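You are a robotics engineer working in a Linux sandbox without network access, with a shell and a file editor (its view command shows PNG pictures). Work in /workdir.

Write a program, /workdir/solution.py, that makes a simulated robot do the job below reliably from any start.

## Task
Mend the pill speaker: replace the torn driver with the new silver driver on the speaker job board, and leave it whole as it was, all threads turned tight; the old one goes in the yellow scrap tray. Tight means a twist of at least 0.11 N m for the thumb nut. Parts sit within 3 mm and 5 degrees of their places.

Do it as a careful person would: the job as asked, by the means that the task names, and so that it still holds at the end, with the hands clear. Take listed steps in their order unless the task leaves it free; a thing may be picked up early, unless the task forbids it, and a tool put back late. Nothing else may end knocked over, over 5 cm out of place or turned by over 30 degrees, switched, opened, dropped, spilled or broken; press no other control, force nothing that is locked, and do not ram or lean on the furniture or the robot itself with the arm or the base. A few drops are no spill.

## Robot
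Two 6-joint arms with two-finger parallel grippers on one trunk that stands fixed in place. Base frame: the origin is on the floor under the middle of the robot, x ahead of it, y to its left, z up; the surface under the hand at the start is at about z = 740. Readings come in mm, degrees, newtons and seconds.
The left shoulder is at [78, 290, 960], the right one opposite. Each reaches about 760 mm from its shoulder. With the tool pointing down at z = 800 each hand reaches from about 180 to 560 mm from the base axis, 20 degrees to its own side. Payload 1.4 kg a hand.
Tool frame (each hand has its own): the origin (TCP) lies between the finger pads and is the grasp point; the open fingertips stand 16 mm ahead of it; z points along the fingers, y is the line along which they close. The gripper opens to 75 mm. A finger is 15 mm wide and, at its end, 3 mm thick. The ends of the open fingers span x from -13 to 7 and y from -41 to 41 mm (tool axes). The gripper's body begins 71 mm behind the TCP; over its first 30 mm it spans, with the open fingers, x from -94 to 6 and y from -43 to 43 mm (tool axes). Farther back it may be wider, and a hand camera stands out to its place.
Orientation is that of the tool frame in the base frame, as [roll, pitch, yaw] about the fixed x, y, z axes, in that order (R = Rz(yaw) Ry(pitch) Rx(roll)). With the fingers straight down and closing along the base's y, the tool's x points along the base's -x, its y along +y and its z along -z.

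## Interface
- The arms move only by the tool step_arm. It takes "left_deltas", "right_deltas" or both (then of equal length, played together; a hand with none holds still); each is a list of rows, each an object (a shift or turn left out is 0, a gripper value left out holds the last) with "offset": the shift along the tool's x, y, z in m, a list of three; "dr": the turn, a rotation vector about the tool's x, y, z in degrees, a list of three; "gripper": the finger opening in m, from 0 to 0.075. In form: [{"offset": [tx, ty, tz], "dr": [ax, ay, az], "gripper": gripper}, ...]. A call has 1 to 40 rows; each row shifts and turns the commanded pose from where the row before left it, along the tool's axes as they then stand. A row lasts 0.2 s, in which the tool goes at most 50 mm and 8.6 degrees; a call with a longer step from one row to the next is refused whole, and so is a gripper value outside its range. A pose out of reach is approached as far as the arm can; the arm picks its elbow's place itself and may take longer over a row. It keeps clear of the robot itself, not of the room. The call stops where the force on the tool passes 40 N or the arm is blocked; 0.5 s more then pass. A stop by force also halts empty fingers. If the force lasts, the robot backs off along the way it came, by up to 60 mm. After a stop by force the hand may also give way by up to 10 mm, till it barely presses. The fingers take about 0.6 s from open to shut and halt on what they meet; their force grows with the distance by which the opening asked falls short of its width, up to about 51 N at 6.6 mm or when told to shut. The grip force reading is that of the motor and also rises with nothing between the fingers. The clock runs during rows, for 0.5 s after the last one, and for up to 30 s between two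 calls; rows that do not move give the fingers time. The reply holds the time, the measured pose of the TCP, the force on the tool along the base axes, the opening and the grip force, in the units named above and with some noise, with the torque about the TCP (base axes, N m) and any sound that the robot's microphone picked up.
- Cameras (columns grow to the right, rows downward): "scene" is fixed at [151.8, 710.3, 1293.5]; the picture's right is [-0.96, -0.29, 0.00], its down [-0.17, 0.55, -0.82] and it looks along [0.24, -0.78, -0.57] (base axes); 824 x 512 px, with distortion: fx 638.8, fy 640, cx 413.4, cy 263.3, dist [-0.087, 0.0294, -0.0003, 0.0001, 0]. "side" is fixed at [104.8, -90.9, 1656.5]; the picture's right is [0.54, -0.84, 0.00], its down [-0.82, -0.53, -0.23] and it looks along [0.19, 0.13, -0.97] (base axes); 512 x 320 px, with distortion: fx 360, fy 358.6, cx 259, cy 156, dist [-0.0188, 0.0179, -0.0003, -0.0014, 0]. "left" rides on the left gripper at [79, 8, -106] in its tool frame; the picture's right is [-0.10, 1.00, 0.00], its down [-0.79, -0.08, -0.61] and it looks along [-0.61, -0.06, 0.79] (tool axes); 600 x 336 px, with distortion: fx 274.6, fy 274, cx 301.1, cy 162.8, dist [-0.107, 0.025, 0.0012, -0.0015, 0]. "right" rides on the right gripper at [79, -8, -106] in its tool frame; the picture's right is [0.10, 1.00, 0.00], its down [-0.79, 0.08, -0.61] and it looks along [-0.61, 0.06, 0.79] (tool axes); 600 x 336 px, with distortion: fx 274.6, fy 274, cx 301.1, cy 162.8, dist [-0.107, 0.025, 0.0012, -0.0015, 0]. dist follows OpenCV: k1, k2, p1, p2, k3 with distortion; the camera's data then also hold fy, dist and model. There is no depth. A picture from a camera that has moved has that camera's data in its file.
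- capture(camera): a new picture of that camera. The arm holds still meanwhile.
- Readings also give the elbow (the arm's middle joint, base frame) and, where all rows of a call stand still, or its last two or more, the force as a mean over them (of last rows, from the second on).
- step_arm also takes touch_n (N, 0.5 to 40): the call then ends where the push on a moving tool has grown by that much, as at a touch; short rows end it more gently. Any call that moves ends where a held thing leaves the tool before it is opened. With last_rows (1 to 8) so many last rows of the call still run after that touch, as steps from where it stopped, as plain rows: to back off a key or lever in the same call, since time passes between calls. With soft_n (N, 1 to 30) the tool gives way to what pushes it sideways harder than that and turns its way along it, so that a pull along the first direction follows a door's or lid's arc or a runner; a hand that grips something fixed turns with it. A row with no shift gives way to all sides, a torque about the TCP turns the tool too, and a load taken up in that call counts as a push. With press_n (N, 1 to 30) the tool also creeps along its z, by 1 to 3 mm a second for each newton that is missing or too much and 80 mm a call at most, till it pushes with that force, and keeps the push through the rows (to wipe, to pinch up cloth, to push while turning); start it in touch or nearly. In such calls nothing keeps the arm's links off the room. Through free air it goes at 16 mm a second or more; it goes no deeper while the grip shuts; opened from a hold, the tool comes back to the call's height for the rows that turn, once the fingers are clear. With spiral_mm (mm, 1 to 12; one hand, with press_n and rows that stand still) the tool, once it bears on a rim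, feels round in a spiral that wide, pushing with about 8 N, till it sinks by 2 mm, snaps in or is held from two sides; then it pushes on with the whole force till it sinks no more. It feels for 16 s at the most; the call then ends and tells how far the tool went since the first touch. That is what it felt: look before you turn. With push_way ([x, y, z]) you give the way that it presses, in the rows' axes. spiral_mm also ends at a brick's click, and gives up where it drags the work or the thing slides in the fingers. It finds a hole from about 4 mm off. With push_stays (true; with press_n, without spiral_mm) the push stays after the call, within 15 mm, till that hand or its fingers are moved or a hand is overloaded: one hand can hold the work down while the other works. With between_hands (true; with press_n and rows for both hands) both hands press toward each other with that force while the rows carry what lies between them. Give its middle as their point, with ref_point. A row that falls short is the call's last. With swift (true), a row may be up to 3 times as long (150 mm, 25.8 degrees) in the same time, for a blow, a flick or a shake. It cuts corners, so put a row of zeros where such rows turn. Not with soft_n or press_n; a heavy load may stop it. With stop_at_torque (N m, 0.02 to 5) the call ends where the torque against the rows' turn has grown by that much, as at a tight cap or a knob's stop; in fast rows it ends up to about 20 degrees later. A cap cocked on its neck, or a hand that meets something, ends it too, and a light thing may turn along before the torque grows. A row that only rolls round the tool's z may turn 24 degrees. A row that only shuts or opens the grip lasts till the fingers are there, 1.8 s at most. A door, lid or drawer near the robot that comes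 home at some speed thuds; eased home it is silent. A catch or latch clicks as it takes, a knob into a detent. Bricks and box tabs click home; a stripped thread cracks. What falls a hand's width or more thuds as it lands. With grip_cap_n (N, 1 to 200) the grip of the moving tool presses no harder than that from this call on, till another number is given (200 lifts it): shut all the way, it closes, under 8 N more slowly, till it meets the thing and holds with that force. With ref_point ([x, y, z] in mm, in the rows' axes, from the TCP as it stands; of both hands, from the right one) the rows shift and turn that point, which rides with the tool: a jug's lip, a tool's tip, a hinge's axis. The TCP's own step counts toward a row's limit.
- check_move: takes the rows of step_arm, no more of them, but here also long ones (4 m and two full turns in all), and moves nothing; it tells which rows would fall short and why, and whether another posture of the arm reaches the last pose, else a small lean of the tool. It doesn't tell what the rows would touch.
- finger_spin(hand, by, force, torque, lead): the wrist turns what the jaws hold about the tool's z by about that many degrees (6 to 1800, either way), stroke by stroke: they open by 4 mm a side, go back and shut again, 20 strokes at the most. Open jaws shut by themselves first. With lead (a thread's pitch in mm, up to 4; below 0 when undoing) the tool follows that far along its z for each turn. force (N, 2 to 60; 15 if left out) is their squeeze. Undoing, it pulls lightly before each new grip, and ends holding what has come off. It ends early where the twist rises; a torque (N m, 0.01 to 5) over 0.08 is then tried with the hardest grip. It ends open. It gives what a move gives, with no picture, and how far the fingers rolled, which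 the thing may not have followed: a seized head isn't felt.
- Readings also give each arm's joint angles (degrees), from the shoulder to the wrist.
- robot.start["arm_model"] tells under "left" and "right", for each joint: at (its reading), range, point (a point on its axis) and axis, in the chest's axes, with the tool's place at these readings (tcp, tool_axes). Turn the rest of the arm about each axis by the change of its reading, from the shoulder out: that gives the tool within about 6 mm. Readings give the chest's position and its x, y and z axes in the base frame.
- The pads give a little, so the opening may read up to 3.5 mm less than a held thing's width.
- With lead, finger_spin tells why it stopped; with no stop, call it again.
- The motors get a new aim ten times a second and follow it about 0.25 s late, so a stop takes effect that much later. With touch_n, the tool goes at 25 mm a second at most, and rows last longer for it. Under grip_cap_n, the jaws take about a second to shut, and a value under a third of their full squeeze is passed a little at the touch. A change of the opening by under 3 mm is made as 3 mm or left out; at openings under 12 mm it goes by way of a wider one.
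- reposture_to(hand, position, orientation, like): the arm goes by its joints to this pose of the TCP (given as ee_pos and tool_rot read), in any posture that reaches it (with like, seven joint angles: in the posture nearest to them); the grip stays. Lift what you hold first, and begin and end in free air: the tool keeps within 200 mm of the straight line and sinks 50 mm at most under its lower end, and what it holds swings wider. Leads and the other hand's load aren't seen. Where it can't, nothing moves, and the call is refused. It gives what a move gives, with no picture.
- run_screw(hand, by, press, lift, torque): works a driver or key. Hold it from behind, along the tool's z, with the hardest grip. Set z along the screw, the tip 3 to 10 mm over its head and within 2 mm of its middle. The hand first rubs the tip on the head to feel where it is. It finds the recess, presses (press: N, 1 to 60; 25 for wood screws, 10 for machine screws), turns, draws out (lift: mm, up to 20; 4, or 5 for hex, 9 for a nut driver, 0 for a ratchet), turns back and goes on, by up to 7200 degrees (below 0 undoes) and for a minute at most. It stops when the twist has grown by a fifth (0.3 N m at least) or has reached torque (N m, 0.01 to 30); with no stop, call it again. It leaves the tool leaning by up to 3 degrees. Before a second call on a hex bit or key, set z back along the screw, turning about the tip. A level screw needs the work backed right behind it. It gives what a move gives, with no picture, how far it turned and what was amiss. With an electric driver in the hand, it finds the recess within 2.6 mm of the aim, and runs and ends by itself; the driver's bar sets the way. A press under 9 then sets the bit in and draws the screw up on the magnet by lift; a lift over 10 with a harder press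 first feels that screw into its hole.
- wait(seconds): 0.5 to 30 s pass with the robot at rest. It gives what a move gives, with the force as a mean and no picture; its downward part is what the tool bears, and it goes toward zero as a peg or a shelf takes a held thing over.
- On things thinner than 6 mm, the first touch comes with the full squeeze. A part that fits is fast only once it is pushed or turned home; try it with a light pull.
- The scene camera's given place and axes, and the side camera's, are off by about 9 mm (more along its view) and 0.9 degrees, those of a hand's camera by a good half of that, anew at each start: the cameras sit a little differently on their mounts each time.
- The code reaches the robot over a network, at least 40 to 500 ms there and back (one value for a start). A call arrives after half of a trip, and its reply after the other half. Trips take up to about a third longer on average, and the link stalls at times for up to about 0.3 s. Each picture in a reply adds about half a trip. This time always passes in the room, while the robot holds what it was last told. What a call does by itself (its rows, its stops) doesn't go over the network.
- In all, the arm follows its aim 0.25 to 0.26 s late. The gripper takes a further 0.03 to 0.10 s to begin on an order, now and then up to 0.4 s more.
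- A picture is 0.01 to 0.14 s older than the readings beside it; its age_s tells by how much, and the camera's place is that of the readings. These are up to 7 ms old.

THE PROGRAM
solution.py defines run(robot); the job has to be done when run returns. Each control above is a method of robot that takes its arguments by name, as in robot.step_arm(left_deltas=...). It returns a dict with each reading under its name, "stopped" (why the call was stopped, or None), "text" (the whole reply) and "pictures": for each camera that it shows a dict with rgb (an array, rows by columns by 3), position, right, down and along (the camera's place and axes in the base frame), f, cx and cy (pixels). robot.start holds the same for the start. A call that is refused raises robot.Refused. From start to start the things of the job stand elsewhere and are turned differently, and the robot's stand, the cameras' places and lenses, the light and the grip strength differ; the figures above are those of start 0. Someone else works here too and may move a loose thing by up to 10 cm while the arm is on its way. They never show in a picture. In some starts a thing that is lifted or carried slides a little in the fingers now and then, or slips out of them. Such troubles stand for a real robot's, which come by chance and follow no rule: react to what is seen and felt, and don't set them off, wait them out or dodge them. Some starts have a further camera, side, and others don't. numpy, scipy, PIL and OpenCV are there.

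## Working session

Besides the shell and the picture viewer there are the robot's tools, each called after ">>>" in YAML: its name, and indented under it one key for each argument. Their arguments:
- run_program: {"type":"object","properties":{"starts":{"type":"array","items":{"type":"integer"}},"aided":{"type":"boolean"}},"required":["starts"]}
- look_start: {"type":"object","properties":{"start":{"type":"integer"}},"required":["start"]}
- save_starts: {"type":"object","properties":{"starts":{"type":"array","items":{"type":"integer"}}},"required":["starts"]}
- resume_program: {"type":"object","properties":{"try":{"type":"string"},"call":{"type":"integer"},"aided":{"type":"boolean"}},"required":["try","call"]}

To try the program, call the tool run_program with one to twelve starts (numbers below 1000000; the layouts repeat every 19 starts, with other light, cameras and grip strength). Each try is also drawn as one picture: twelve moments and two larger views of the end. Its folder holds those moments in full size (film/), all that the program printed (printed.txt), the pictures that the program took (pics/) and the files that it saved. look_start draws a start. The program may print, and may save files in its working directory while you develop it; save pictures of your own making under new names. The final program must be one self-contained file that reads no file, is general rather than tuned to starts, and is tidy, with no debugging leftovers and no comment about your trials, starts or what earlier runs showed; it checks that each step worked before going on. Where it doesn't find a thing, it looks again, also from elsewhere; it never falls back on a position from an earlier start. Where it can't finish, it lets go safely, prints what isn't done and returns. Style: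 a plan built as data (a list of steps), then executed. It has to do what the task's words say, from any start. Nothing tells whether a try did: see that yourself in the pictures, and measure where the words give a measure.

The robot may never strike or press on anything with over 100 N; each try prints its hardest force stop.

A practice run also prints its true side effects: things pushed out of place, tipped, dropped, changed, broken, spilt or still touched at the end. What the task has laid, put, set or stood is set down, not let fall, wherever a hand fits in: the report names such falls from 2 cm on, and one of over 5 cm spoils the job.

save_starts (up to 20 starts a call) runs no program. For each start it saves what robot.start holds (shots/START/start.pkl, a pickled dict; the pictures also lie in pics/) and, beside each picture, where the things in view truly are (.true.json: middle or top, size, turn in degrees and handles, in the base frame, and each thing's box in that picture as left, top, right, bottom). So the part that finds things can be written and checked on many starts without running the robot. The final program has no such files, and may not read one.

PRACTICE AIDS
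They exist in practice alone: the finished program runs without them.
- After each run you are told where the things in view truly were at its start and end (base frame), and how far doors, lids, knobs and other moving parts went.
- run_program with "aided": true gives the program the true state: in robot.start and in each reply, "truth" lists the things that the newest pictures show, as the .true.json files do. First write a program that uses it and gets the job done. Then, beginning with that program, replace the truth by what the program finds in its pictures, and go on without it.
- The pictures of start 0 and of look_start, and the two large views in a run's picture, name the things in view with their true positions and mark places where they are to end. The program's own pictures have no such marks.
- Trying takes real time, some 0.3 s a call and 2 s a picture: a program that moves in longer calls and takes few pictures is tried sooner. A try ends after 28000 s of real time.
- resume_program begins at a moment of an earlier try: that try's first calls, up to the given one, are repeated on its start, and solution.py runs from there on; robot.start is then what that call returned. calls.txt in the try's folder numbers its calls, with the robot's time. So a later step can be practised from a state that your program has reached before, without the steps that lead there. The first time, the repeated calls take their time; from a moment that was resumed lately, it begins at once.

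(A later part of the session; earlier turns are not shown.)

```bash
cd /workdir && cat src/10_geom.py src/20_view.py src/25_fit.py
```

```text
from collections import namedtuple
from itertools import combinations, permutations

import cv2
import numpy as np
from scipy import ndimage as ndi
from scipy.optimize import least_squares
from scipy.spatial import cKDTree
from scipy.spatial.transform import Rotation

inv = np.linalg.inv
norm = np.linalg.norm


class Trouble(Exception):
    """A step could not be done."""


class Blocked(Trouble):
    """An arm didn't get where it was sent."""


# ---------------------------------------------------------------- poses (4 x 4, mm, degrees)

def pose_of(position, rotation):
    pose = np.eye(4)
    pose[:3, :3], pose[:3, 3] = rotation, position
    return pose


def at(x=0.0, y=0.0, z=0.0, yaw=0.0):
    """Pose of a level thing; arrays give a stack of poses."""
    x, y, z, yaw = np.broadcast_arrays(x, y, z, np.radians(yaw))
    pose = np.zeros(x.shape + (4, 4))
    pose[..., 0, 0] = pose[..., 1, 1] = np.cos(yaw)
    pose[..., 1, 0], pose[..., 0, 1] = np.sin(yaw), -np.sin(yaw)
    pose[..., 2, 2] = pose[..., 3, 3] = 1
    pose[..., :3, 3] = np.stack([x, y, z], -1)
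    return pose


def hand_at(x=0.0, y=0.0, z=0.0, heading=0.0, lean=0.0):
    """Tool pointing down, its camera looking toward heading, its fingers leaning that way."""
    tilt = Rotation.from_euler("y", 180 - lean, degrees=True).as_matrix()
    return at(x, y, z, heading) @ pose_of(0, tilt)


def yaw_of(pose):
    return np.degrees(np.arctan2(pose[..., 1, 0], pose[..., 0, 0]))


def heading_of(tool):
    return np.degrees(np.arctan2(-tool[..., 0, 1], tool[..., 1, 1]))


def tilt_of(pose):
    return np.degrees(np.arccos(np.clip(pose[2, 2], -1, 1)))


def levelled(pose, z):
    return at(pose[0, 3], pose[1, 3], z, yaw_of(pose))


def raised(pose, height):
    return at(z=height) @ pose


def placed(pose, points):
    return np.asarray(points, float) @ pose[:3, :3].T + pose[:3, 3]


def gap(start, end):
    """Shift and rotation vector from one pose to another, along the base axes."""
    turn = end[..., :3, :3] @ np.swapaxes(start[..., :3, :3], -1, -2)
    vector = Rotation.from_matrix(turn.reshape(-1, 3, 3)).as_rotvec(degrees=True)
    return np.concatenate([end[..., :3, 3] - start[..., :3, 3], vector.reshape(turn.shape[:-1])], -1)


def nudged(pose, step):
    """The pose moved by a step as gap gives it."""
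    turn = Rotation.from_rotvec(step[3:], degrees=True).as_matrix()
    return pose_of(pose[:3, 3] + step[:3], turn @ pose[:3, :3])


def wrapped(angle, period=360.0):
    return (angle + period / 2) % period - period / 2


class Chain:
    """The six moving joints of an arm, as the robot's own model gives them."""
    USED = [0, 1, 3, 4, 5, 6]

    def __init__(self, model, chest):
        self.zero = np.array(model["at"])[self.USED]
        self.low, self.high = np.array(model["range"])[self.USED].T
        self.points = placed(chest, model["point"])[self.USED]
        axes = np.array(model["axis"])[self.USED] @ chest[:3, :3].T
        self.axes = axes / norm(axes, axis=1)[:, None]
        self.tool = chest @ pose_of(model["tcp"], Rotation.from_matrix(np.array(model["tool_axes"]).T).as_matrix())
        self.twists = np.zeros((6, 4, 4))
        for twist, axis, point in zip(self.twists, self.axes, self.points):
            twist[:3, :3], twist[:3, 3] = np.cross(np.eye(3), axis), np.cross(point, axis)

    def forward(self, joints):
        """Tool pose and its change per degree of each joint; joints may be a stack."""
        angles = np.radians(joints - self.zero)[..., None, None]
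        pose, axes, points = np.broadcast_to(np.eye(4), angles.shape[:-3] + (4, 4)), [], []
        for k, twist in enumerate(self.twists):
            axes.append(pose[..., :3, :3] @ self.axes[k])
            points.append(pose[..., :3, :3] @ self.points[k] + pose[..., :3, 3])
            angle = angles[..., k, :, :]
            pose = pose @ (np.eye(4) + np.sin(angle) * twist + (1 - np.cos(angle)) * (twist @ twist))
        pose = pose @ self.tool
        axes, points = np.stack(axes, -2), np.stack(points, -2)
        shifts = np.radians(np.cross(axes, pose[..., None, :3, 3] - points))
        return pose, np.swapaxes(np.concatenate([shifts, axes], -1), -1, -2)

    def inverse(self, goal, joints, rounds=12):
        """Joints for a pose, found from the given ones on, and how far they miss it."""
        weight = np.array([1, 1, 1, 3, 3, 3.0])
        joints = np.broadcast_to(joints, goal.shape[:-2] + (6,)).astype(float)
        for _ in range(rounds):
            pose, slope = self.forward(joints)
            miss, slope = gap(pose, goal) * weight, slope * weight[:, None]
            if abs(miss).max() < 1e-3:
                break
            back = np.swapaxes(slope, -1, -2)
            step = np.linalg.solve(back @ slope + 0.003 * np.eye(6), back @ miss[..., None])[..., 0]
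            joints = joints + step / np.maximum(1, abs(step).max(-1, keepdims=True) / 25)
        return joints, norm(miss, axis=-1)


# ---------------------------------------------------------------- pictures

class View:
    """A picture with its lens and the camera's pose."""

    def __init__(self, picture, pose):
        self.rgb, self.pose = picture["rgb"], pose
        self.lens = np.array([[picture["f"], 0, picture["cx"]], [0, picture["fy"], picture["cy"]], [0, 0, 1]])
        self.dist = np.array(picture["dist"], float)
        self.log = np.log(self.rgb.astype(np.float32) + 30)
        self.free = np.ones(self.rgb.shape[:2], np.uint8)

    def pixels(self, points):
        local = (np.asarray(points, float) - self.pose[:3, 3]) @ self.pose[:3, :3]
        depth = np.maximum(local[..., 2], 1e-3)
        x, y = np.clip(local[..., 0] / depth, -3, 3), np.clip(local[..., 1] / depth, -3, 3)
        k1, k2, p1, p2 = self.dist[:4]
        r = x * x + y * y
        gain = 1 + k1 * r + k2 * r * r
        bent = np.stack([x * gain + 2 * p1 * x * y + p2 * (r + 2 * x * x),
                         y * gain + 2 * p2 * x * y + p1 * (r + 2 * y * y)], -1)
        return bent * np.diag(self.lens)[:2] + self.lens[:2, 2]

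    def on_plane(self, pixels, plane):
        """Where the rays through the pixels meet the xy plane of a pose: x and y in that pose's frame."""
        flat = cv2.undistortPointsIter(np.asarray(pixels, float).reshape(-1, 1, 2), self.lens, self.dist,
                                       None, None, (3, 30, 1e-8))[:, 0]
        camera = inv(plane) @ self.pose
        rays = np.c_[flat, np.ones(len(flat))] @ camera[:3, :3].T
        return camera[:2, 3] - rays[:, :2] * (camera[2, 3] / np.minimum(rays[:, 2:], -1e-3))

    def sample(self, image, pixels):
        """Values of an image of this view at pixels given as rows x columns x 2."""
        return cv2.remap(image, pixels.astype(np.float32), None, cv2.INTER_LINEAR)

    def shows(self, pixels):
        spots = np.round(pixels).astype(int)
        height, width = self.free.shape
        inside = ((spots >= 2) & (spots < [width - 2, height - 2])).all(-1)
        return inside & (self.free[spots[..., 1].clip(0, height - 1), spots[..., 0].clip(0, width - 1)] > 0)

    def hide(self, points, margin=2):
        """Take the outline of a convex body out of the usable part of the picture."""
        hull = cv2.convexHull(np.round(self.pixels(points)).astype(np.int32))
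        cv2.fillConvexPoly(self.free, hull, 0)
        cv2.polylines(self.free, [hull], True, 0, 2 * margin + 1)

    def from_above(self, plane, half_x, half_y, step):
        """The picture laid onto a plane (first index along its x), and which cells it shows."""
        x, y = np.meshgrid(np.arange(-half_x, half_x + 1e-6, step), np.arange(-half_y, half_y + 1e-6, step),
                           indexing="ij")
        pixels = self.pixels(placed(plane, np.stack([x, y, 0 * x], -1)))
        return self.sample(self.log, pixels), self.shows(pixels)


def rises(view, colour, pixels, normals, reach):
    """Along each normal: the offset and the height of the steepest rise of a colour (None: of any change)."""
    offsets = np.arange(-reach - 2, reach + 2.01, 0.5)
    profile = view.sample(view.log, pixels[:, None] + normals[:, None] * offsets[:, None])
    slope = ndi.gaussian_filter1d(profile, 1.4, axis=1, order=1)[:, 3:-3]
    slope = norm(slope, axis=2) / 3 ** 0.5 if colour is None else slope @ colour
    rows, best = np.arange(len(slope)), slope[:, 1:-1].argmax(1) + 1
    before, peak, after = slope[rows, best - 1], slope[rows, best], slope[rows, best + 1]
    offset = offsets[3:-3][best] + 0.25 * (before - after) / np.minimum(before - 2 * peak + after, -1e-6)
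    return offset, np.where((peak >= before) & (peak >= after), peak, 0)


# The outline of a finger as its own camera sees it: x, thickness from the inner face, z.
FINGER = np.array([[5.29, 22.25, -47.34], [5.23, 7.45, -11.82], [5.10, 2.95, 14.15], [6.18, 0, 15.29],
                   [-6.07, 0.08, 15.97], [-19.03, 0, 0.66], [-34.77, 1.12, -16.34], [-49.14, 2.08, -32.34]])
FINGER_SPOTS = [np.linspace(*span) for span in ((.05, .9, 10), (.1, .88, 8), (.5, .5, 1), (.25, .8, 4),
                                                (.2, .9, 4), (.1, .9, 4), (.1, .9, 4))]


def finger_edges(width):
    """Points on the outlines of both fingers in the tool frame, and the outlines' directions."""
    legs = np.diff(FINGER, axis=0)
    points = np.vstack([start + spots[:, None] * leg for start, leg, spots in zip(FINGER, legs, FINGER_SPOTS)])
    ways = np.repeat(legs / norm(legs, axis=1)[:, None], [len(spots) for spots in FINGER_SPOTS], axis=0)
    points[:, 1] += width / 2
    mirror = np.array([1, -1, 1])
    return np.vstack([points, points * mirror]), np.vstack([ways, -ways * mirror])


def fit_mount(shots, nominal):
    """The camera's pose in the tool frame from (view, opening) pairs, and the share of edges that agree."""
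    state = np.zeros(7)
    for reach in (30, 20, 10, 6, 4, 3, 2, 2):
        found = []
        for view, width in shots:
            view.pose = nudged(nominal, state[:6])
            points, ways = finger_edges(width)
            pixels = view.pixels(points)
            along = view.pixels(points + 0.1 * ways) - pixels
            normals = along[:, ::-1] * [-1, 1] / norm(along, axis=1)[:, None]
            offset, height = rises(view, np.ones(3) / 3, pixels, normals, reach)
            found.append((view, points, pixels + normals * offset[:, None], normals, height > 0.03))

        def misses(values):
            result = []
            for view, points, targets, normals, good in found:
                view.pose = nudged(nominal, values[:6])
                result.append((((view.pixels(points) - targets) * normals).sum(1) + values[6])[good])
            return np.concatenate(result + [values * [.03, .03, .03, .2, .2, .2, 1]])

        state = least_squares(misses, state, loss="soft_l1", f_scale=max(0.3, reach / 10), max_nfev=8).x
    agree = (abs(misses(state)[:-7]) < 0.6).sum() / sum(len(item[1]) for item in found)
    return nudged(nominal, state[:6]), agree


HOLE_PITCH = np.array([5.755, 6.145])
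HOLE_CELLS = np.array([(i, j) for i in range(-13, 14) for j in range(-2, 3) if abs(i) + abs(j) < 15], float)


def dark_dots(view, plane):
    """Middles of the small round dark spots on a plane, in its frame, and a measure of how dotted some places look."""
    flat, shown = view.from_above(plane, 190, 190, 0.5)
    shown = ndi.minimum_filter(shown, 7, mode="constant")
    grey = np.log(np.exp(flat).mean(2).clip(30) - 22)
    pit = cv2.GaussianBlur(grey, (0, 0), 4.2) - cv2.GaussianBlur(grey, (0, 0), 1.9)
    i, j = np.nonzero((pit == ndi.maximum_filter(pit, 7)) & (pit > 0.05) & shown)
    ii, jj = pit[i + 1, j] - 2 * pit[i, j] + pit[i - 1, j], pit[i, j + 1] - 2 * pit[i, j] + pit[i, j - 1]
    ij = (pit[i + 1, j + 1] + pit[i - 1, j - 1] - pit[i + 1, j - 1] - pit[i - 1, j + 1]) / 4
    gi, gj = (pit[i + 1, j] - pit[i - 1, j]) / 2, (pit[i, j + 1] - pit[i, j - 1]) / 2
    det = ii * jj - ij ** 2
    keep = det > 0.12 * (ii + jj) ** 2
    det = np.where(keep, det, 1)
    signs = shown * (np.clip(pit / 0.04, 0, 1) - 0.5)
    return (np.c_[i - (jj * gi - ij * gj) / det, j - (ii * gj - ij * gi) / det][keep] * 0.5 - 190,
            lambda spots: signs[tuple(np.round(2 * spots + 380).clip(0, 760).astype(int).T)].sum())


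def hole_lattice(view, guess):
    """The grille's holes near a guess of its top: their places on the grille and their pixels, or None."""
    flat, dotted = dark_dots(view, guess)
    if len(flat) < 50:
        return None
    distance, neighbour = cKDTree(flat).query(flat, 5)
    inner = np.nonzero((abs(distance[:, 1:] - 6) < 1.4).all(1))[0]
    if len(inner) < 10:
        return None
    seed = inner[np.argmin(norm(flat[inner] - np.median(flat[inner], 0), axis=1))]
    inner = inner[norm(flat[inner] - flat[seed], axis=1) < 90]
    links = (flat[neighbour[inner, 1:]] - flat[inner, None]).reshape(-1, 2) @ [1, 1j]
    angle = np.angle(((links / abs(links)) ** 4).sum()) / 4
    grid = (flat - flat[seed]) @ [1, 1j] * np.exp(-1j * angle) / np.median(distance[inner, 1:])
    if grid[inner].imag.std() > grid[inner].real.std():
        grid = grid * (1j if angle > 0 else -1j)
    grid = np.c_[grid.real, grid.imag]
    for radius in (1.6, 2.6, 4.5, 8, 14, 30):
        cells = np.round(grid)
        good = (norm(grid - cells, axis=1) < 0.25) & (norm(cells, axis=1) < radius)
        if good.sum() < 5:
            return None
        if radius < 3:
            lifted = np.c_[flat, np.ones(len(flat))]
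            grid = lifted @ np.linalg.lstsq(lifted[good], cells[good], rcond=None)[0]
        else:
            mapping = cv2.findHomography(flat[good], cells[good])[0]
            if mapping is None:
                return None
            grid = cv2.perspectiveTransform(flat[None], mapping)[0]
    good = norm(grid - np.round(grid), axis=1) < 0.12
    shifts = np.array(list(np.ndindex(29, 5))) - (14, 2)
    scores = np.array([dotted(cv2.perspectiveTransform((HOLE_CELLS - shift)[None], inv(mapping))[0]) for shift in shifts])
    cells = np.round(grid) + shifts[scores.argmax()]
    good &= (abs(cells) <= [13, 2]).all(1) & (abs(cells).sum(1) < 15)
    cells, spots = cells[good], flat[good]
    if np.diff(np.sort(scores))[-1] < 0.9 or len(cells) < 60:
        return None
    zeros = np.zeros(len(cells))
    return np.c_[cells * HOLE_PITCH, zeros], view.pixels(placed(guess, np.c_[spots, zeros]))


def sight_grille(view, guess):
    """The pose of the grille's top and that measurement's weight matrix in the camera's frame, or None."""
    holes = hole_lattice(view, guess)
    if holes is None:
        return None
    points, pixels = holes
    _, turn, shift = cv2.solvePnP(points, pixels, view.lens, view.dist)
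    seen = view.pose @ pose_of(shift[:, 0], cv2.Rodrigues(turn)[0])
    if norm(view.pixels(placed(seen, points)) - pixels, axis=1).mean() > 0.5 or tilt_of(seen) > 30:
        return None
    seen = inv(view.pose) @ seen

    def project(pose):
        return view.pixels(placed(view.pose @ pose, points)).ravel()

    slope = np.array([project(nudged(seen, step)) - project(seen) for step in 0.01 * np.eye(6)]).T / 0.01
    spread = inv(slope.T @ slope) * 0.2 ** 2 + np.diag([.4, .4, .4, .2, .2, .1]) ** 2
    top = view.pose @ seen
    return top @ at(yaw=180 * (top[:2, 0] @ guess[:2, 0] < 0)), inv(np.linalg.cholesky(spread))


# ---------------------------------------------------------------- fitting shapes to pictures

def disc(radius, z, x=0.0, y=0.0):
    angles = np.linspace(0, 2 * np.pi, 32, endpoint=False) + np.pi / 32
    return np.c_[x + radius * np.cos(angles), y + radius * np.sin(angles), np.full(32, float(z))]


def slab(length, width, radius, z):
    """A level rectangle with rounded corners."""
    points = disc(radius, z)
    points[:, :2] += np.sign(points[:, :2]) * [length / 2 - radius, width / 2 - radius]
    return points


class Edge:
    """The outline of a convex solid, and the colour that rises on the way out of it (None: any change).

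    With side 1 or -1, only the part that faces the camera or faces away from it shows."""

    def __init__(self, solid, colour=None, side=0):
        self.solid, self.colour, self.side = solid, colour, side


def outline(view, pose, edge):
    """Points about 3 pixels apart on an edge, their pixels and the outward normals."""
    solid = edge.solid
    local = placed(inv(view.pose) @ pose, solid)
    flat = local[:, :2] / np.maximum(local[:, 2:], 5) * view.lens[0, 0]
    order = cv2.convexHull(flat.astype(np.float32), returnPoints=False)[:, 0]
    order = np.r_[order, order[0]]
    run = np.r_[0, np.cumsum(norm(np.diff(flat[order], axis=0), axis=1))]
    stops = np.linspace(0, run[-1], int(np.clip(run[-1] / 3, 10, 200)), endpoint=False)
    points, ahead = (np.array([np.interp(stops + step, run, column) for column in solid[order].T]).T
                     for step in (0, 0.3))
    pixels = view.pixels(placed(pose, points))
    along = view.pixels(placed(pose, ahead)) - pixels
    normals = along[:, ::-1] * [1, -1] / (norm(along, axis=1)[:, None] + 1e-9)
    facing = ((view.pixels(placed(pose, points - [0, 0, 1])) - pixels) * normals).sum(1)
    keep = facing * edge.side >= 0.3 * abs(edge.side)
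    return points[keep], pixels[keep], normals[keep]


def seek_shape(view, guess, edges, span, swing, allowed=None):
    """The pose, up to span mm and swing degrees from a guess, that has most of its edges on the picture's."""
    step = 0.6 if span < 20 else 1.5
    plane = guess @ at(z=max(np.median(edge.solid[:, 2]) for edge in edges))
    spots, ways, colours = [], [], []
    for edge in edges:
        _, pixels, normals = outline(view, guess, edge)
        keep = view.shows(pixels) | (span >= 20)
        if keep.sum() > 1:
            pixels, normals = pixels[keep][::2], normals[keep][::2]
            spots.append(view.on_plane(pixels, plane) @ [1, 1j])
            along = view.on_plane(pixels + normals[:, ::-1] * [-0.2, 0.2], plane) @ [1, 1j] - spots[-1]
            ways.append(np.angle(along * 1j))
            colours += [edge.colour] * len(pixels)
    if not spots:
        return guess, 0.0
    spots, ways = np.concatenate(spots) / step, np.concatenate(ways)
    rim, half = int(abs(spots).max()) + 2, int(span / step)
    flat, shown = view.from_above(plane, (rim + half) * step, (rim + half) * step, step)
    slope = [ndi.gaussian_filter(flat, (1.2, 1.2, 0), order=order) * 1.2 for order in ((1, 0, 0), (0, 1, 0))]
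    shown, strengths, best = ndi.binary_erosion(shown, iterations=3), {}, (guess, -1.0)

    def strength(colour, way):
        if (id(colour), way) not in strengths:
            cos, sin = np.cos(way * np.pi / 12), np.sin(way * np.pi / 12)
            across, along = slope[0] * cos + slope[1] * sin, slope[1] * cos - slope[0] * sin
            across, along = (norm(part, axis=2) / 3 ** 0.5 if colour is None else part @ colour
                             for part in (across, along))
            rise = np.maximum(across - abs(along), 0)
            strengths[id(colour), way] = np.where(shown, rise / (rise + 0.04), 0.12).astype(np.float32)
        return strengths[id(colour), way]

    turns = int(np.radians(swing) * rim / 1.5)
    for turn in np.radians(swing) * np.arange(-turns, turns + 1) / max(turns, 1):
        score = np.zeros((2 * half + 1, 2 * half + 1), np.float32)
        for spot, way, colour in zip(spots * np.exp(1j * turn), np.round((ways + turn) * 12 / np.pi) % 24, colours):
            i, j = rim + round(spot.real), rim + round(spot.imag)
            score += strength(colour, way)[i:i + 2 * half + 1, j:j + 2 * half + 1]
        if allowed is not None:
            score *= allowed
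        i, j = np.unravel_index(score.argmax(), score.shape)
        if score[i, j] / len(spots) > best[1]:
            best = guess @ at((i - half) * step, (j - half) * step, 0, np.degrees(turn)), score[i, j] / len(spots)
    return best


def fit_shape(view, start, edges, spread, reach=3):
    """Move a pose till the edges lie on the picture's own; returns it and the share of edges that agree.

    spread tells how far the pose may be off along and about its own axes."""
    state, pose, agree = np.zeros(6 + len(edges)), start, 0.0

    def moved(values):
        return start @ nudged(np.eye(4), values[:6] * spread)

    for reach in [size for size in (12, 8, 5, 3, 2, 1.5, 1.5) if size <= reach]:
        slopes, misses, total = [], [], 0
        poses = [moved(state[:6] + step) for step in 0.01 * np.eye(6)]
        for k, edge in enumerate(edges):
            points, pixels, normals = outline(view, pose, edge)
            if not len(points):
                continue
            swell = 0.4 * np.eye(len(edges))[k]
            pixels = pixels + normals * (swell @ state[6:])
            offset, height = rises(view, edge.colour, pixels, normals, reach)
            shown = view.shows(pixels)
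            good = shown & (height > 0.015) & view.shows(pixels + normals * offset[:, None])
            before = view.pixels(placed(pose, points[good]))
            shifts = [((view.pixels(placed(other, points[good])) - before) * normals[good]).sum(1) / 0.01
                      for other in poses]
            slopes.append(np.c_[np.array(shifts).T, np.tile(swell, (good.sum(), 1))])
            misses.append(offset[good])
            total += shown.sum()
        slope, miss = np.vstack(slopes), np.concatenate(misses)
        if len(miss) < 10:
            return pose, 0.0
        step = 0 * state
        for scale in np.geomspace(reach, max(0.7, reach / 5), 5):
            weight = min(1, 100 / len(miss)) / max(1, reach / 4) / (1 + ((miss - slope @ step) / scale) ** 2) ** 2
            step = np.linalg.solve(slope.T * weight @ slope + np.eye(len(state)), slope.T @ (weight * miss) - state)
        state = state + step
        pose, agree = moved(state), (abs(miss - slope @ step) < 0.8).sum() / max(total, 25)
    return pose, agree
```

```bash
cd /workdir && cat src/27_map.py src/30_arm.py src/40_parts.py
```

```text
# ---------------------------------------------------------------- a map of the bench

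BOARD = 749.0
MAP, MAP_HALF, CELL = at(420, 70, BOARD), (240, 480), 3.0


def map_points():
    x, y = np.meshgrid(*(np.arange(-half, half + 1e-6, CELL) for half in MAP_HALF), indexing="ij")
    return placed(MAP, np.stack([x, y, 0 * x], -1))


def fused(views, height=0):
    """Per map cell, at a height over the board: brightness, warmth and greenness beyond the board's own."""
    flats = [view.from_above(raised(MAP, height), *MAP_HALF, CELL) for view in views]
    colours = np.ma.array([np.ma.array(flat @ np.array([DARK, BLUE, [-0.5, 1, -0.5]]).T, mask=np.dstack([~shown] * 3))
                           for flat, shown in flats])
    middle = (abs(map_points()[..., :2] - [390, 70]) < [85, 220]).all(-1)
    for side in {view.arm for view in views}:
        own = [view.arm == side for view in views]
        colours[own] -= np.ma.median(colours[own][:, middle].reshape(-1, 3), axis=0)
    return np.ma.median(colours, axis=0).filled(np.nan)


def rectangle(points):
    """The smallest rectangle round some points on the board: pose, length, width."""
    (x, y), (length, width), yaw = cv2.minAreaRect(points[:, :2].astype(np.float32))
    return at(x, y, BOARD, (yaw + 90 * (length < width)) % 180), max(length, width) + CELL, min(length, width) + CELL


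def patches(mask, least, smooth=3):
    """The points of each patch of a map that covers so many square mm, largest first."""
    labels, _ = ndi.label(ndi.binary_opening(mask, np.ones((smooth, smooth))))
    areas, points = np.bincount(labels.ravel())[1:] * CELL ** 2, map_points()
    return [points[labels == index + 1] for index in np.argsort(-areas)[:(areas >= least).sum()]]


def blobs(mask, least, smooth=3):
    return [rectangle(points) for points in patches(mask, least, smooth)]


# ---------------------------------------------------------------- arms

FRICTION = np.array([0.22, 1.25, 0.78, 0.58, 0.65, 0.6])    # degrees a joint trails its aim, as a rule
DROOP = np.array([0, -0.22, -0.17, 0, 0, 0])                # degrees its aim leads it either way
STIFFNESS = np.radians([80, 80, 80, 10, 10, 10])            # N m per degree
POSTURE = np.array([0, 30, 75, 72, 90, 0.0])
STILL, UP = {"offset": [0, 0, 0]}, np.array([0, 0, 1.0])
WRIST = np.array([-44, 0, -190.0])                          # in the tool frame
PLAY = np.array([0.17, 0.04, 0.02, 0.03, 0.06, 0.03])       # degrees a link trails its motor


def tool_reading(reply, side):
    return pose_of(reply[side + "_ee_pos"],
                   Rotation.from_euler("xyz", reply[side + "_tool_rot"], degrees=True).as_matrix())


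def camera_reading(picture):
    axes = np.array([picture["right"], picture["down"], picture["along"]]).T
    return pose_of(picture["position"], Rotation.from_matrix(axes).as_matrix())


class Arm:
    """One arm: its readings, its calibration, and moves that allow for its soft joints."""

    def __init__(self, robot, side):
        start = robot.start
        self.robot, self.side, self.sign = robot, side, 1 if side == "left" else -1
        self.chain = Chain(start["arm_model"][side], pose_of(start["chest position"], np.array(start["chest axes"]).T))
        self.set_errors(np.zeros((3, 6)))
        self.mount = self.given_mount = inv(tool_reading(start, side)) @ camera_reading(start["pictures"][side])
        self.load, self.droop, self.friction = np.zeros(3), DROOP, FRICTION
        self.other = self.part = None
        self.unsure = self.learned = self.parked = False
        self.note(start)
        self.aim = self.joints

    def note(self, reply):
        joints = np.array(reply[self.side + "_joint angles"])[Chain.USED]
        self.joints = self.chain.inverse(tool_reading(reply, self.side), joints)[0]
        if reply.get("stopped"):
            self.aim, self.unsure = self.joints, True
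        self.width = reply[self.side + "_width"]
        self.twist = reply[self.side + "_moment"][2]

    def call(self, control, **arguments):
        reply = control(**arguments)
        self.note(reply)
        self.other.note(reply)
        return reply

    # -- where the links truly are

    def set_errors(self, errors):
        """Rows, each in units of its likely size: the joints' offsets, their sag, the tool's shift and the base's tilt."""
        self.errors = errors
        middle = at(400, 0, 800)
        self.base = middle @ nudged(np.eye(4), errors[2] * [0, 0, 0, 0.7, 0.7, 0.7]) @ inv(middle)

    def leverage(self, joints):
        """Per joint: how much more the wrist's weight bears on it than usual, and its turn per mm of the tool."""
        pose, slope = self.chain.forward(joints)
        back = np.swapaxes(slope, -1, -2)
        lever = pose[..., None, :3, :3] @ np.array([-44, 0, -110.0])
        weight = np.degrees(back[..., 2]) + np.cross(back[..., 3:], lever)[..., 2]
        return weight / 100 + [0, 4, 2.6, 0, 0, 0], np.linalg.solve(back @ slope + 1e-4 * np.eye(6), back[..., :3])

    def links(self, joints, leverage=None):
        """The links' true angles at some readings. The shift fades as the arm stretches."""
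        strain, turns = self.leverage(joints) if leverage is None else leverage
        shift = turns @ (self.errors[2, :3] * 20)
        shift /= np.maximum(1, norm(shift, axis=-1, keepdims=True) / 12)
        return joints + self.errors[0] * [0.6, 0.7, 0.7, 3, 1.5, 3] + self.errors[1] * strain * 0.3 + shift

    def trail(self):
        return PLAY * np.clip((self.aim - self.joints) / 0.3, -1, 1)

    @property
    def pose(self):
        return self.base @ self.chain.forward(self.links(self.joints) - self.trail())[0]

    def solve(self, poses, start=None):
        """Joint readings at which the tool truly stands at the poses, and the degrees left to the limits."""
        if start is None:
            start = np.broadcast_to(POSTURE, poses.shape[:-2] + (6,)).copy()
            bearing = self.bearing(poses @ np.r_[WRIST, 1])
            start[..., 0] = bearing * self.chain.axes[0, 2]
            start[..., 5] = wrapped(bearing - heading_of(poses)) * self.chain.axes[0, 2]
        links, miss = self.chain.inverse(inv(self.base) @ poses, start)
        joints = links
        for _ in range(2 if len(poses) > 200 else 5):
            joints = joints + links - self.links(joints)
        room = np.minimum(joints - self.chain.low, self.chain.high - joints)
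        room[..., 2] -= 15
        return joints, np.where(miss < 0.5, room.min(-1), -90)

    # -- moving

    def balance(self, joints, force):
        """The aim at which the tool, at these joints, gives a force (N), and how far friction lets the aim be off it."""
        strain = self.leverage(joints)[0] * [0, 1, 0, 0, 0, 0]
        bend = np.degrees(np.divide(force, 1000) @ self.chain.forward(joints)[1][..., :3, :]) / STIFFNESS
        return joints + self.droop + 0.09 * strain + bend, np.maximum(0.1, self.friction - 0.37 * strain)

    def rows(self, aims, grip=None, swift=False):
        """Rows for step_arm that take the aim through these joint values."""
        rows, poses = [], self.chain.forward(np.vstack([self.aim, aims]))[0]
        for before, after in zip(poses, poses[1:]):
            whole = gap(before, after)
            parts = int(max(norm(whole[:3]) / 48, norm(whole[3:]) / 8.3) / (3 if swift else 1)) + 1
            for part in range(parts):
                axes = nudged(before, whole * part / parts)[:3, :3]
                rows.append({"offset": (whole[:3] @ axes / parts / 1000).tolist(),
                             "dr": (whole[3:] @ axes / parts).tolist()})
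        if grip is not None:
            rows[0]["gripper"] = grip / 1000
        self.aim, self.parked = aims[-1], False
        return rows

    def lead(self, poses):
        """Aims that take the tool through the poses, ahead of its friction and its load."""
        joints, room = self.solve(np.array(poses))
        if room[0] < -60:
            joints[0], room[0] = self.joints, 0
        met = np.nonzero(room > -60)[0]
        joints = np.array([np.interp(np.arange(len(poses)), met, column[met]) for column in joints.T]).T
        astray = (self.base @ self.chain.forward(self.links(joints))[0] - poses)[:, :3, 3]
        if room[-1] < -5 or astray[:, 2].min() < -15 or norm(astray, axis=1).max() > 80:
            raise Trouble(f"the {self.side} arm can't reach {poses[-1][:3, 3].round()}")
        middle, friction = self.balance(self.joints, np.zeros(3))
        way, ways, reached = np.clip((self.aim - middle) / friction, -1, 1), [], joints[0]
        for target in joints[1:]:
            moves = abs(target - reached) > 0.04
            way, reached = np.where(moves, np.sign(target - reached), way), np.where(moves, target, reached)
            ways.append(way)
        self.way = np.where(abs(joints[-1] - joints[max(-3, -len(joints))]) > 0.4, way, 0)
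        middle, friction = self.balance(joints, self.load)
        return np.clip(middle + np.array(ways[:1] + ways) * (friction + PLAY), self.chain.low + 0.5, self.chain.high - 0.5)

    def bearing(self, point):
        way = np.asarray(point)[..., :2] - self.chain.points[0, :2]
        return np.degrees(np.arctan2(way[..., 1], way[..., 0]))

    def line(self, start, end, speed):
        """Poses after start up to end, so many mm apart, turning the way that the wrist can."""
        first, last = (self.bearing(pose[:3, 3]) + wrapped(heading_of(pose) - self.bearing(pose[:3, 3]))
                       for pose in (start, end))
        rest = gap(start, nudged(end, np.r_[0, 0, 0, 0, 0, first - last]))
        count = int(max(norm(rest[:3]) / speed, (norm(rest[3:]) + abs(last - first)) / min(7, speed / 3))) + 1
        return [nudged(nudged(start, rest * share), np.r_[0, 0, 0, 0, 0, (last - first) * share])
                for share in np.arange(1, count + 1) / count]

    def path(self, goals, speed):
        poses = [self.pose]
        for goal in goals:
            poses += self.line(poses[-1], goal, speed)
        return self.lead(poses)

    def send(self, rows, rest=1, **options):
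        rows = rows + [STILL] * rest
        for first in range(0, len(rows), 40):
            reply = self.call(self.robot.step_arm, **{self.side + "_deltas": rows[first:first + 40]}, **options)
            if reply["stopped"]:
                if "stop_at_torque" in options and "torque" in reply["stopped"]:
                    return True
                raise Trouble(f"the {self.side} arm {reply['stopped'].split(';')[0]}")
        if abs(self.aim - self.joints)[[0, 5]].max() > 12:
            self.aim, self.unsure = self.joints, True
            raise Trouble(f"the {self.side} arm fell short of its rows")
        return False

    def reset(self):
        """Tell the arm to stand where it is, so that its aim is known again."""
        pose, joints = self.chain.forward(self.joints)[0], self.joints
        try:
            self.call(self.robot.reposture_to, hand=self.side, position=pose[:3, 3].tolist(),
                      orientation=Rotation.from_matrix(pose[:3, :3]).as_euler("xyz", degrees=True).tolist(),
                      like=np.insert(joints, 2, 0).tolist())
            self.aim, self.unsure = joints, False
        except self.robot.Refused:
            self.send(self.pushing(joints, self.load))

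    def move(self, *goals, speed=35, grip=None, rest=1, free=True):
        """Go through the goals; in free air, learn from the end how far the joints trail."""
        self.send(self.rows(self.path(goals, speed), grip), rest)
        if free and rest and self.followed(goals[-1]):
            middle, friction = self.balance(self.joints, self.load)
            surprise = 0.1 * np.clip(self.aim - middle - self.way * friction, -0.5, 0.5)
            self.droop, self.friction = self.droop + surprise * abs(self.way), self.friction + surprise * self.way

    def followed(self, goal, again=True):
        """Whether the joints are near their aim. If not, and the goal is close, it is tried once more."""
        middle, friction = self.balance(self.joints, self.load)
        if (abs(self.aim - middle) - friction).max() < 2:
            return True
        self.reset()
        if not again or norm(gap(goal, self.pose)[:3]) > 25:
            raise Blocked(f"the {self.side} arm is held back")
        self.send(self.rows(self.path([goal], 8)))
        self.followed(goal, again=False)
        return False

    def approach(self, goal, tolerance, drop):
        """Come onto a pose with every joint running as it will for a drop from there, and trim till the pose is met."""
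        target, below = self.solve(np.array([goal, raised(goal, -drop)]))[0]
        way = np.where(below - target < -0.2, -1, 1)
        run = way * np.maximum(abs(below - target) * 12 / drop, [0.6, 0.6, 0.6, 1, 1, 1])
        middle, friction = self.balance(target, self.load)
        ahead, trim = way * (friction + PLAY), 0
        for attempt in range(6):
            back = middle - run - ahead
            self.send(self.rows(np.array([(self.aim + back) / 2, back, back]
                                         + [middle + ahead + trim - run * share for share in (0.75, 0.5, 0.25, 0)])))
            if not self.followed(goal):
                continue
            miss = gap(goal, self.pose)
            if max(norm(miss[:2]), abs(miss[2]) / 3, 1.5 * norm(miss[3:])) < tolerance * (1 + attempt / 8):
                break
            trim = np.clip(trim + (1 if attempt == 0 else 0.6) * (target - self.joints + self.trail()), -1, 1)

    def onward(self, drop, speed=3):
        """Go on straight down, keeping each joint's lead."""
        start = self.pose
        joints = self.solve(np.array([start] + self.line(start, raised(start, -drop), speed)))[0]
        self.send(self.rows(self.aim + joints[1:] - joints[0]))

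    def rise(self, height):
        """Go up; at the end of the arm's reach, toward the shoulder too."""
        pose = self.pose
        inward = (self.chain.points[0] - pose[:3, 3])[:2]
        goals = at(*np.outer(inward / norm(inward), [0, 10, 25, 50]), height) @ pose
        self.move(goals[(self.solve(goals)[1] > 0).argmax()], speed=8, free=False)

    def pushing(self, joints, force):
        """Rows that make the tool, held at these joints, push with a force."""
        return self.rows(self.aim + np.outer([0.25, 0.5, 0.75, 1], self.balance(joints, force)[0] - self.aim))

    def grip(self, width, force=200):
        self.send([{"gripper": width / 1000}], rest=0, grip_cap_n=force)

    # -- looking

    def look(self):
        """A picture of the hand's camera, with the gripper masked out."""
        picture = self.robot.capture(camera=self.side)["pictures"][self.side]
        self.joints = self.chain.inverse(camera_reading(picture) @ inv(self.given_mount), self.joints)[0]
        tool = self.pose
        view = View(picture, tool @ self.mount)
        view.tool, view.joints, view.trail, view.arm = tool, self.joints, self.trail(), self.side
        outline = np.vstack([FINGER, [[5, 0, -50], [5, 30, -62], [-55, 25, -62]]]) + [0, self.width / 2, 0]
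        for side in (1, -1):
            view.hide(placed(tool, outline[:7] * [1, side, 1]))
            view.hide(placed(tool, outline[[0, 1, 6, 7, 8, 9, 10]] * [1, side, 1]))
        view.free[258:, 100:500] = 0
        return view


# ---------------------------------------------------------------- the parts
# A part's frame has its origin in the middle of its underside, and x along its length.

GRILLE_TOP = BOARD + 60
STUD_X, DRIVER_X, STUD_TOP = 92.8, 47.8, 54.7
DARK, PALE = np.ones(3) / 3, -np.ones(3) / 3
BRASS, BLUE, GREEN = np.array([-0.6, -0.2, 0.8]), np.array([1, 0, -1.0]), np.array([1, -1, 0.0])

HOLES, STUDS = (DRIVER_X, -DRIVER_X), (STUD_X, -STUD_X)

NUT_EDGES = [Edge(np.vstack([disc(10.2, 0), disc(10.2, 10)]), BRASS)]
DRIVER_EDGES = [Edge(np.vstack([disc(19, 23), disc(18.3, 24.3), disc(16.7, 25)]), DARK), Edge(slab(46, 46, 4.5, 23))] + [
    Edge(disc(1.7, 23, x, y), DARK) for x in (-18, 18) for y in (-18, 18)]
GASKET_EDGES = [Edge(np.vstack([slab(212, 50, 25, 0), slab(212, 50, 25, 5)]), BLUE)] + [
    Edge(disc(19.8, z, x), -BLUE, side) for x in HOLES for z, side in ((0, -1), (5, 1))]
PLATE_EDGES = [Edge(slab(212, 50, 25, 4)), Edge(slab(212, 50, 25, 0), None, 1), Edge(slab(30, 12, 0.5, 13))] + [
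    Edge(disc(19.8, z, x), None, side) for x in HOLES for z, side in ((0, -1), (4, 0))] + [Edge(disc(3, 4, x)) for x in STUDS]
UNDER_PLATE_EDGES = [Edge(slab(212, 50, 25, 35.7), BLUE, 1)] + [Edge(disc(19.8, 35.7, x), -BLUE, -1) for x in HOLES]
TRAY_EDGES = [Edge(np.vstack([slab(100, 85, 8, 0), slab(100, 85, 8, 20)]), BRASS)]
CIRCUIT_EDGES = [Edge(slab(34, 38.5, 0.5, 27.3), GREEN)]


def shifted(edges, pose):
    return [Edge(placed(pose, edge.solid), edge.colour, edge.side) for edge in edges]


def stud_edges(low, colour):
    return [Edge(np.vstack([disc(2.5, low, x), disc(2.5, STUD_TOP - 1.2, x), disc(1.4, STUD_TOP, x)]), colour)
            for x in STUDS]


class Part:
    """A thing of the job: its shape, how it is gripped, and where it is now."""

    def __init__(self, name, size, edges=None, across=0, tips=0, headings=(), back=0, force=30, weight=0.0,
                 seat=None, entry=0, slack=0):
        self.name, self.size, self.edges, self.weight = name, size, edges, weight
        self.across, self.force = across, force     # the width that the fingers grip, and how hard
        self.tips, self.headings, self.back = tips, headings, back      # where the fingertips go, and which ways round
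        self.seat, self.entry = seat, entry         # its place in the housing, and the height at which it is free of it
        self.slack = slack                          # it has gone in if it is no higher than this over its place
        self.seated, self.seen = seat is not None, name == "speaker"     # seen: from close by
        self.pose = self.held = self.spot = None    # when loose; in the tool frame when held; the spot kept for it
        self.long, self.round = size[0] > 2 * size[1], size[0] < 30
        self.swing = 0 if self.round else 45 if size[0] == size[1] else 90     # a wider turn shows nothing new
        self.opening, self.hover = min(75, across + 22), max(40, size[2] - tips + 18)

    def grasp(self, heading, lean=0):
        return at(yaw=heading) @ hand_at(-self.back, 0, self.tips + 4 + lean / 12, 0, lean) @ at(z=-12)

    def hull(self):
        length, width, height = self.size
        radius = width / 2 if self.long or self.round else 4
        return np.vstack([slab(length, width, radius, 0), slab(length, width, radius, height)])

    def spine(self):
        """Points and a radius, whose circles cover the ground that the part takes."""
        length, width, _ = self.size
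        along = np.linspace(-1, 1, 7) * (length - width) / 2 if self.long else [0]
        return np.outer(along, [1, 0, 0]), width / 2 if self.long or self.round else 0.65 * width


class Nut(Part):
    """A thumb nut, and what is learned while it is turned."""

    def __init__(self, name, x):
        super().__init__(name, (20.4, 20.4, 10), NUT_EDGES, 20, 0, (0, 90, 180, 270), seat=at(x, 0, 45), entry=10,
                         slack=2.5)
        self.rise = 0.0     # how far up its stud it is
        self.begin(at())

    def begin(self, pose):
        """Keep where the nut is to stay, and start anew on how far a stroke drags it and how a back swing lands."""
        self.home, self.walk, self.landing = pose[:2, 3], np.zeros(2), np.array([0, 0, 2.0])


def make_parts():
    along, across, square = (0, 180), (90, 270), (0, 90, 180, 270)
    driver = dict(size=(46, 46, 25), edges=DRIVER_EDGES, across=46, tips=16, headings=square, weight=0.5,
                  entry=15, slack=7)
    parts = [
        Part("speaker", (230, 58, 60), None, 58, 3, along, force=60, weight=6),
        Part("grille", (230, 58, 38), None, 58, 12, along, back=20, force=60, weight=1, seat=at(z=22), entry=24,
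             slack=12),
        Nut("first nut", STUD_X),
        Nut("second nut", -STUD_X),
        Part("plate", (212, 50, 13), PLATE_EDGES, 30, 5, across, weight=0.5, seat=at(z=40.7), entry=14, slack=5),
        Part("gasket", (212, 50, 5), GASKET_EDGES, 50, -0.5, along, seat=at(z=35.7), entry=19, slack=4.5),
        Part("good driver", seat=at(-DRIVER_X, 0, 13.6), **driver),
        Part("torn driver", seat=at(DRIVER_X, 0, 13.6), **driver),
        Part("new driver", **driver),
        Part("tray", (100, 85, 20), TRAY_EDGES)]
    return {part.name: part for part in parts}
```

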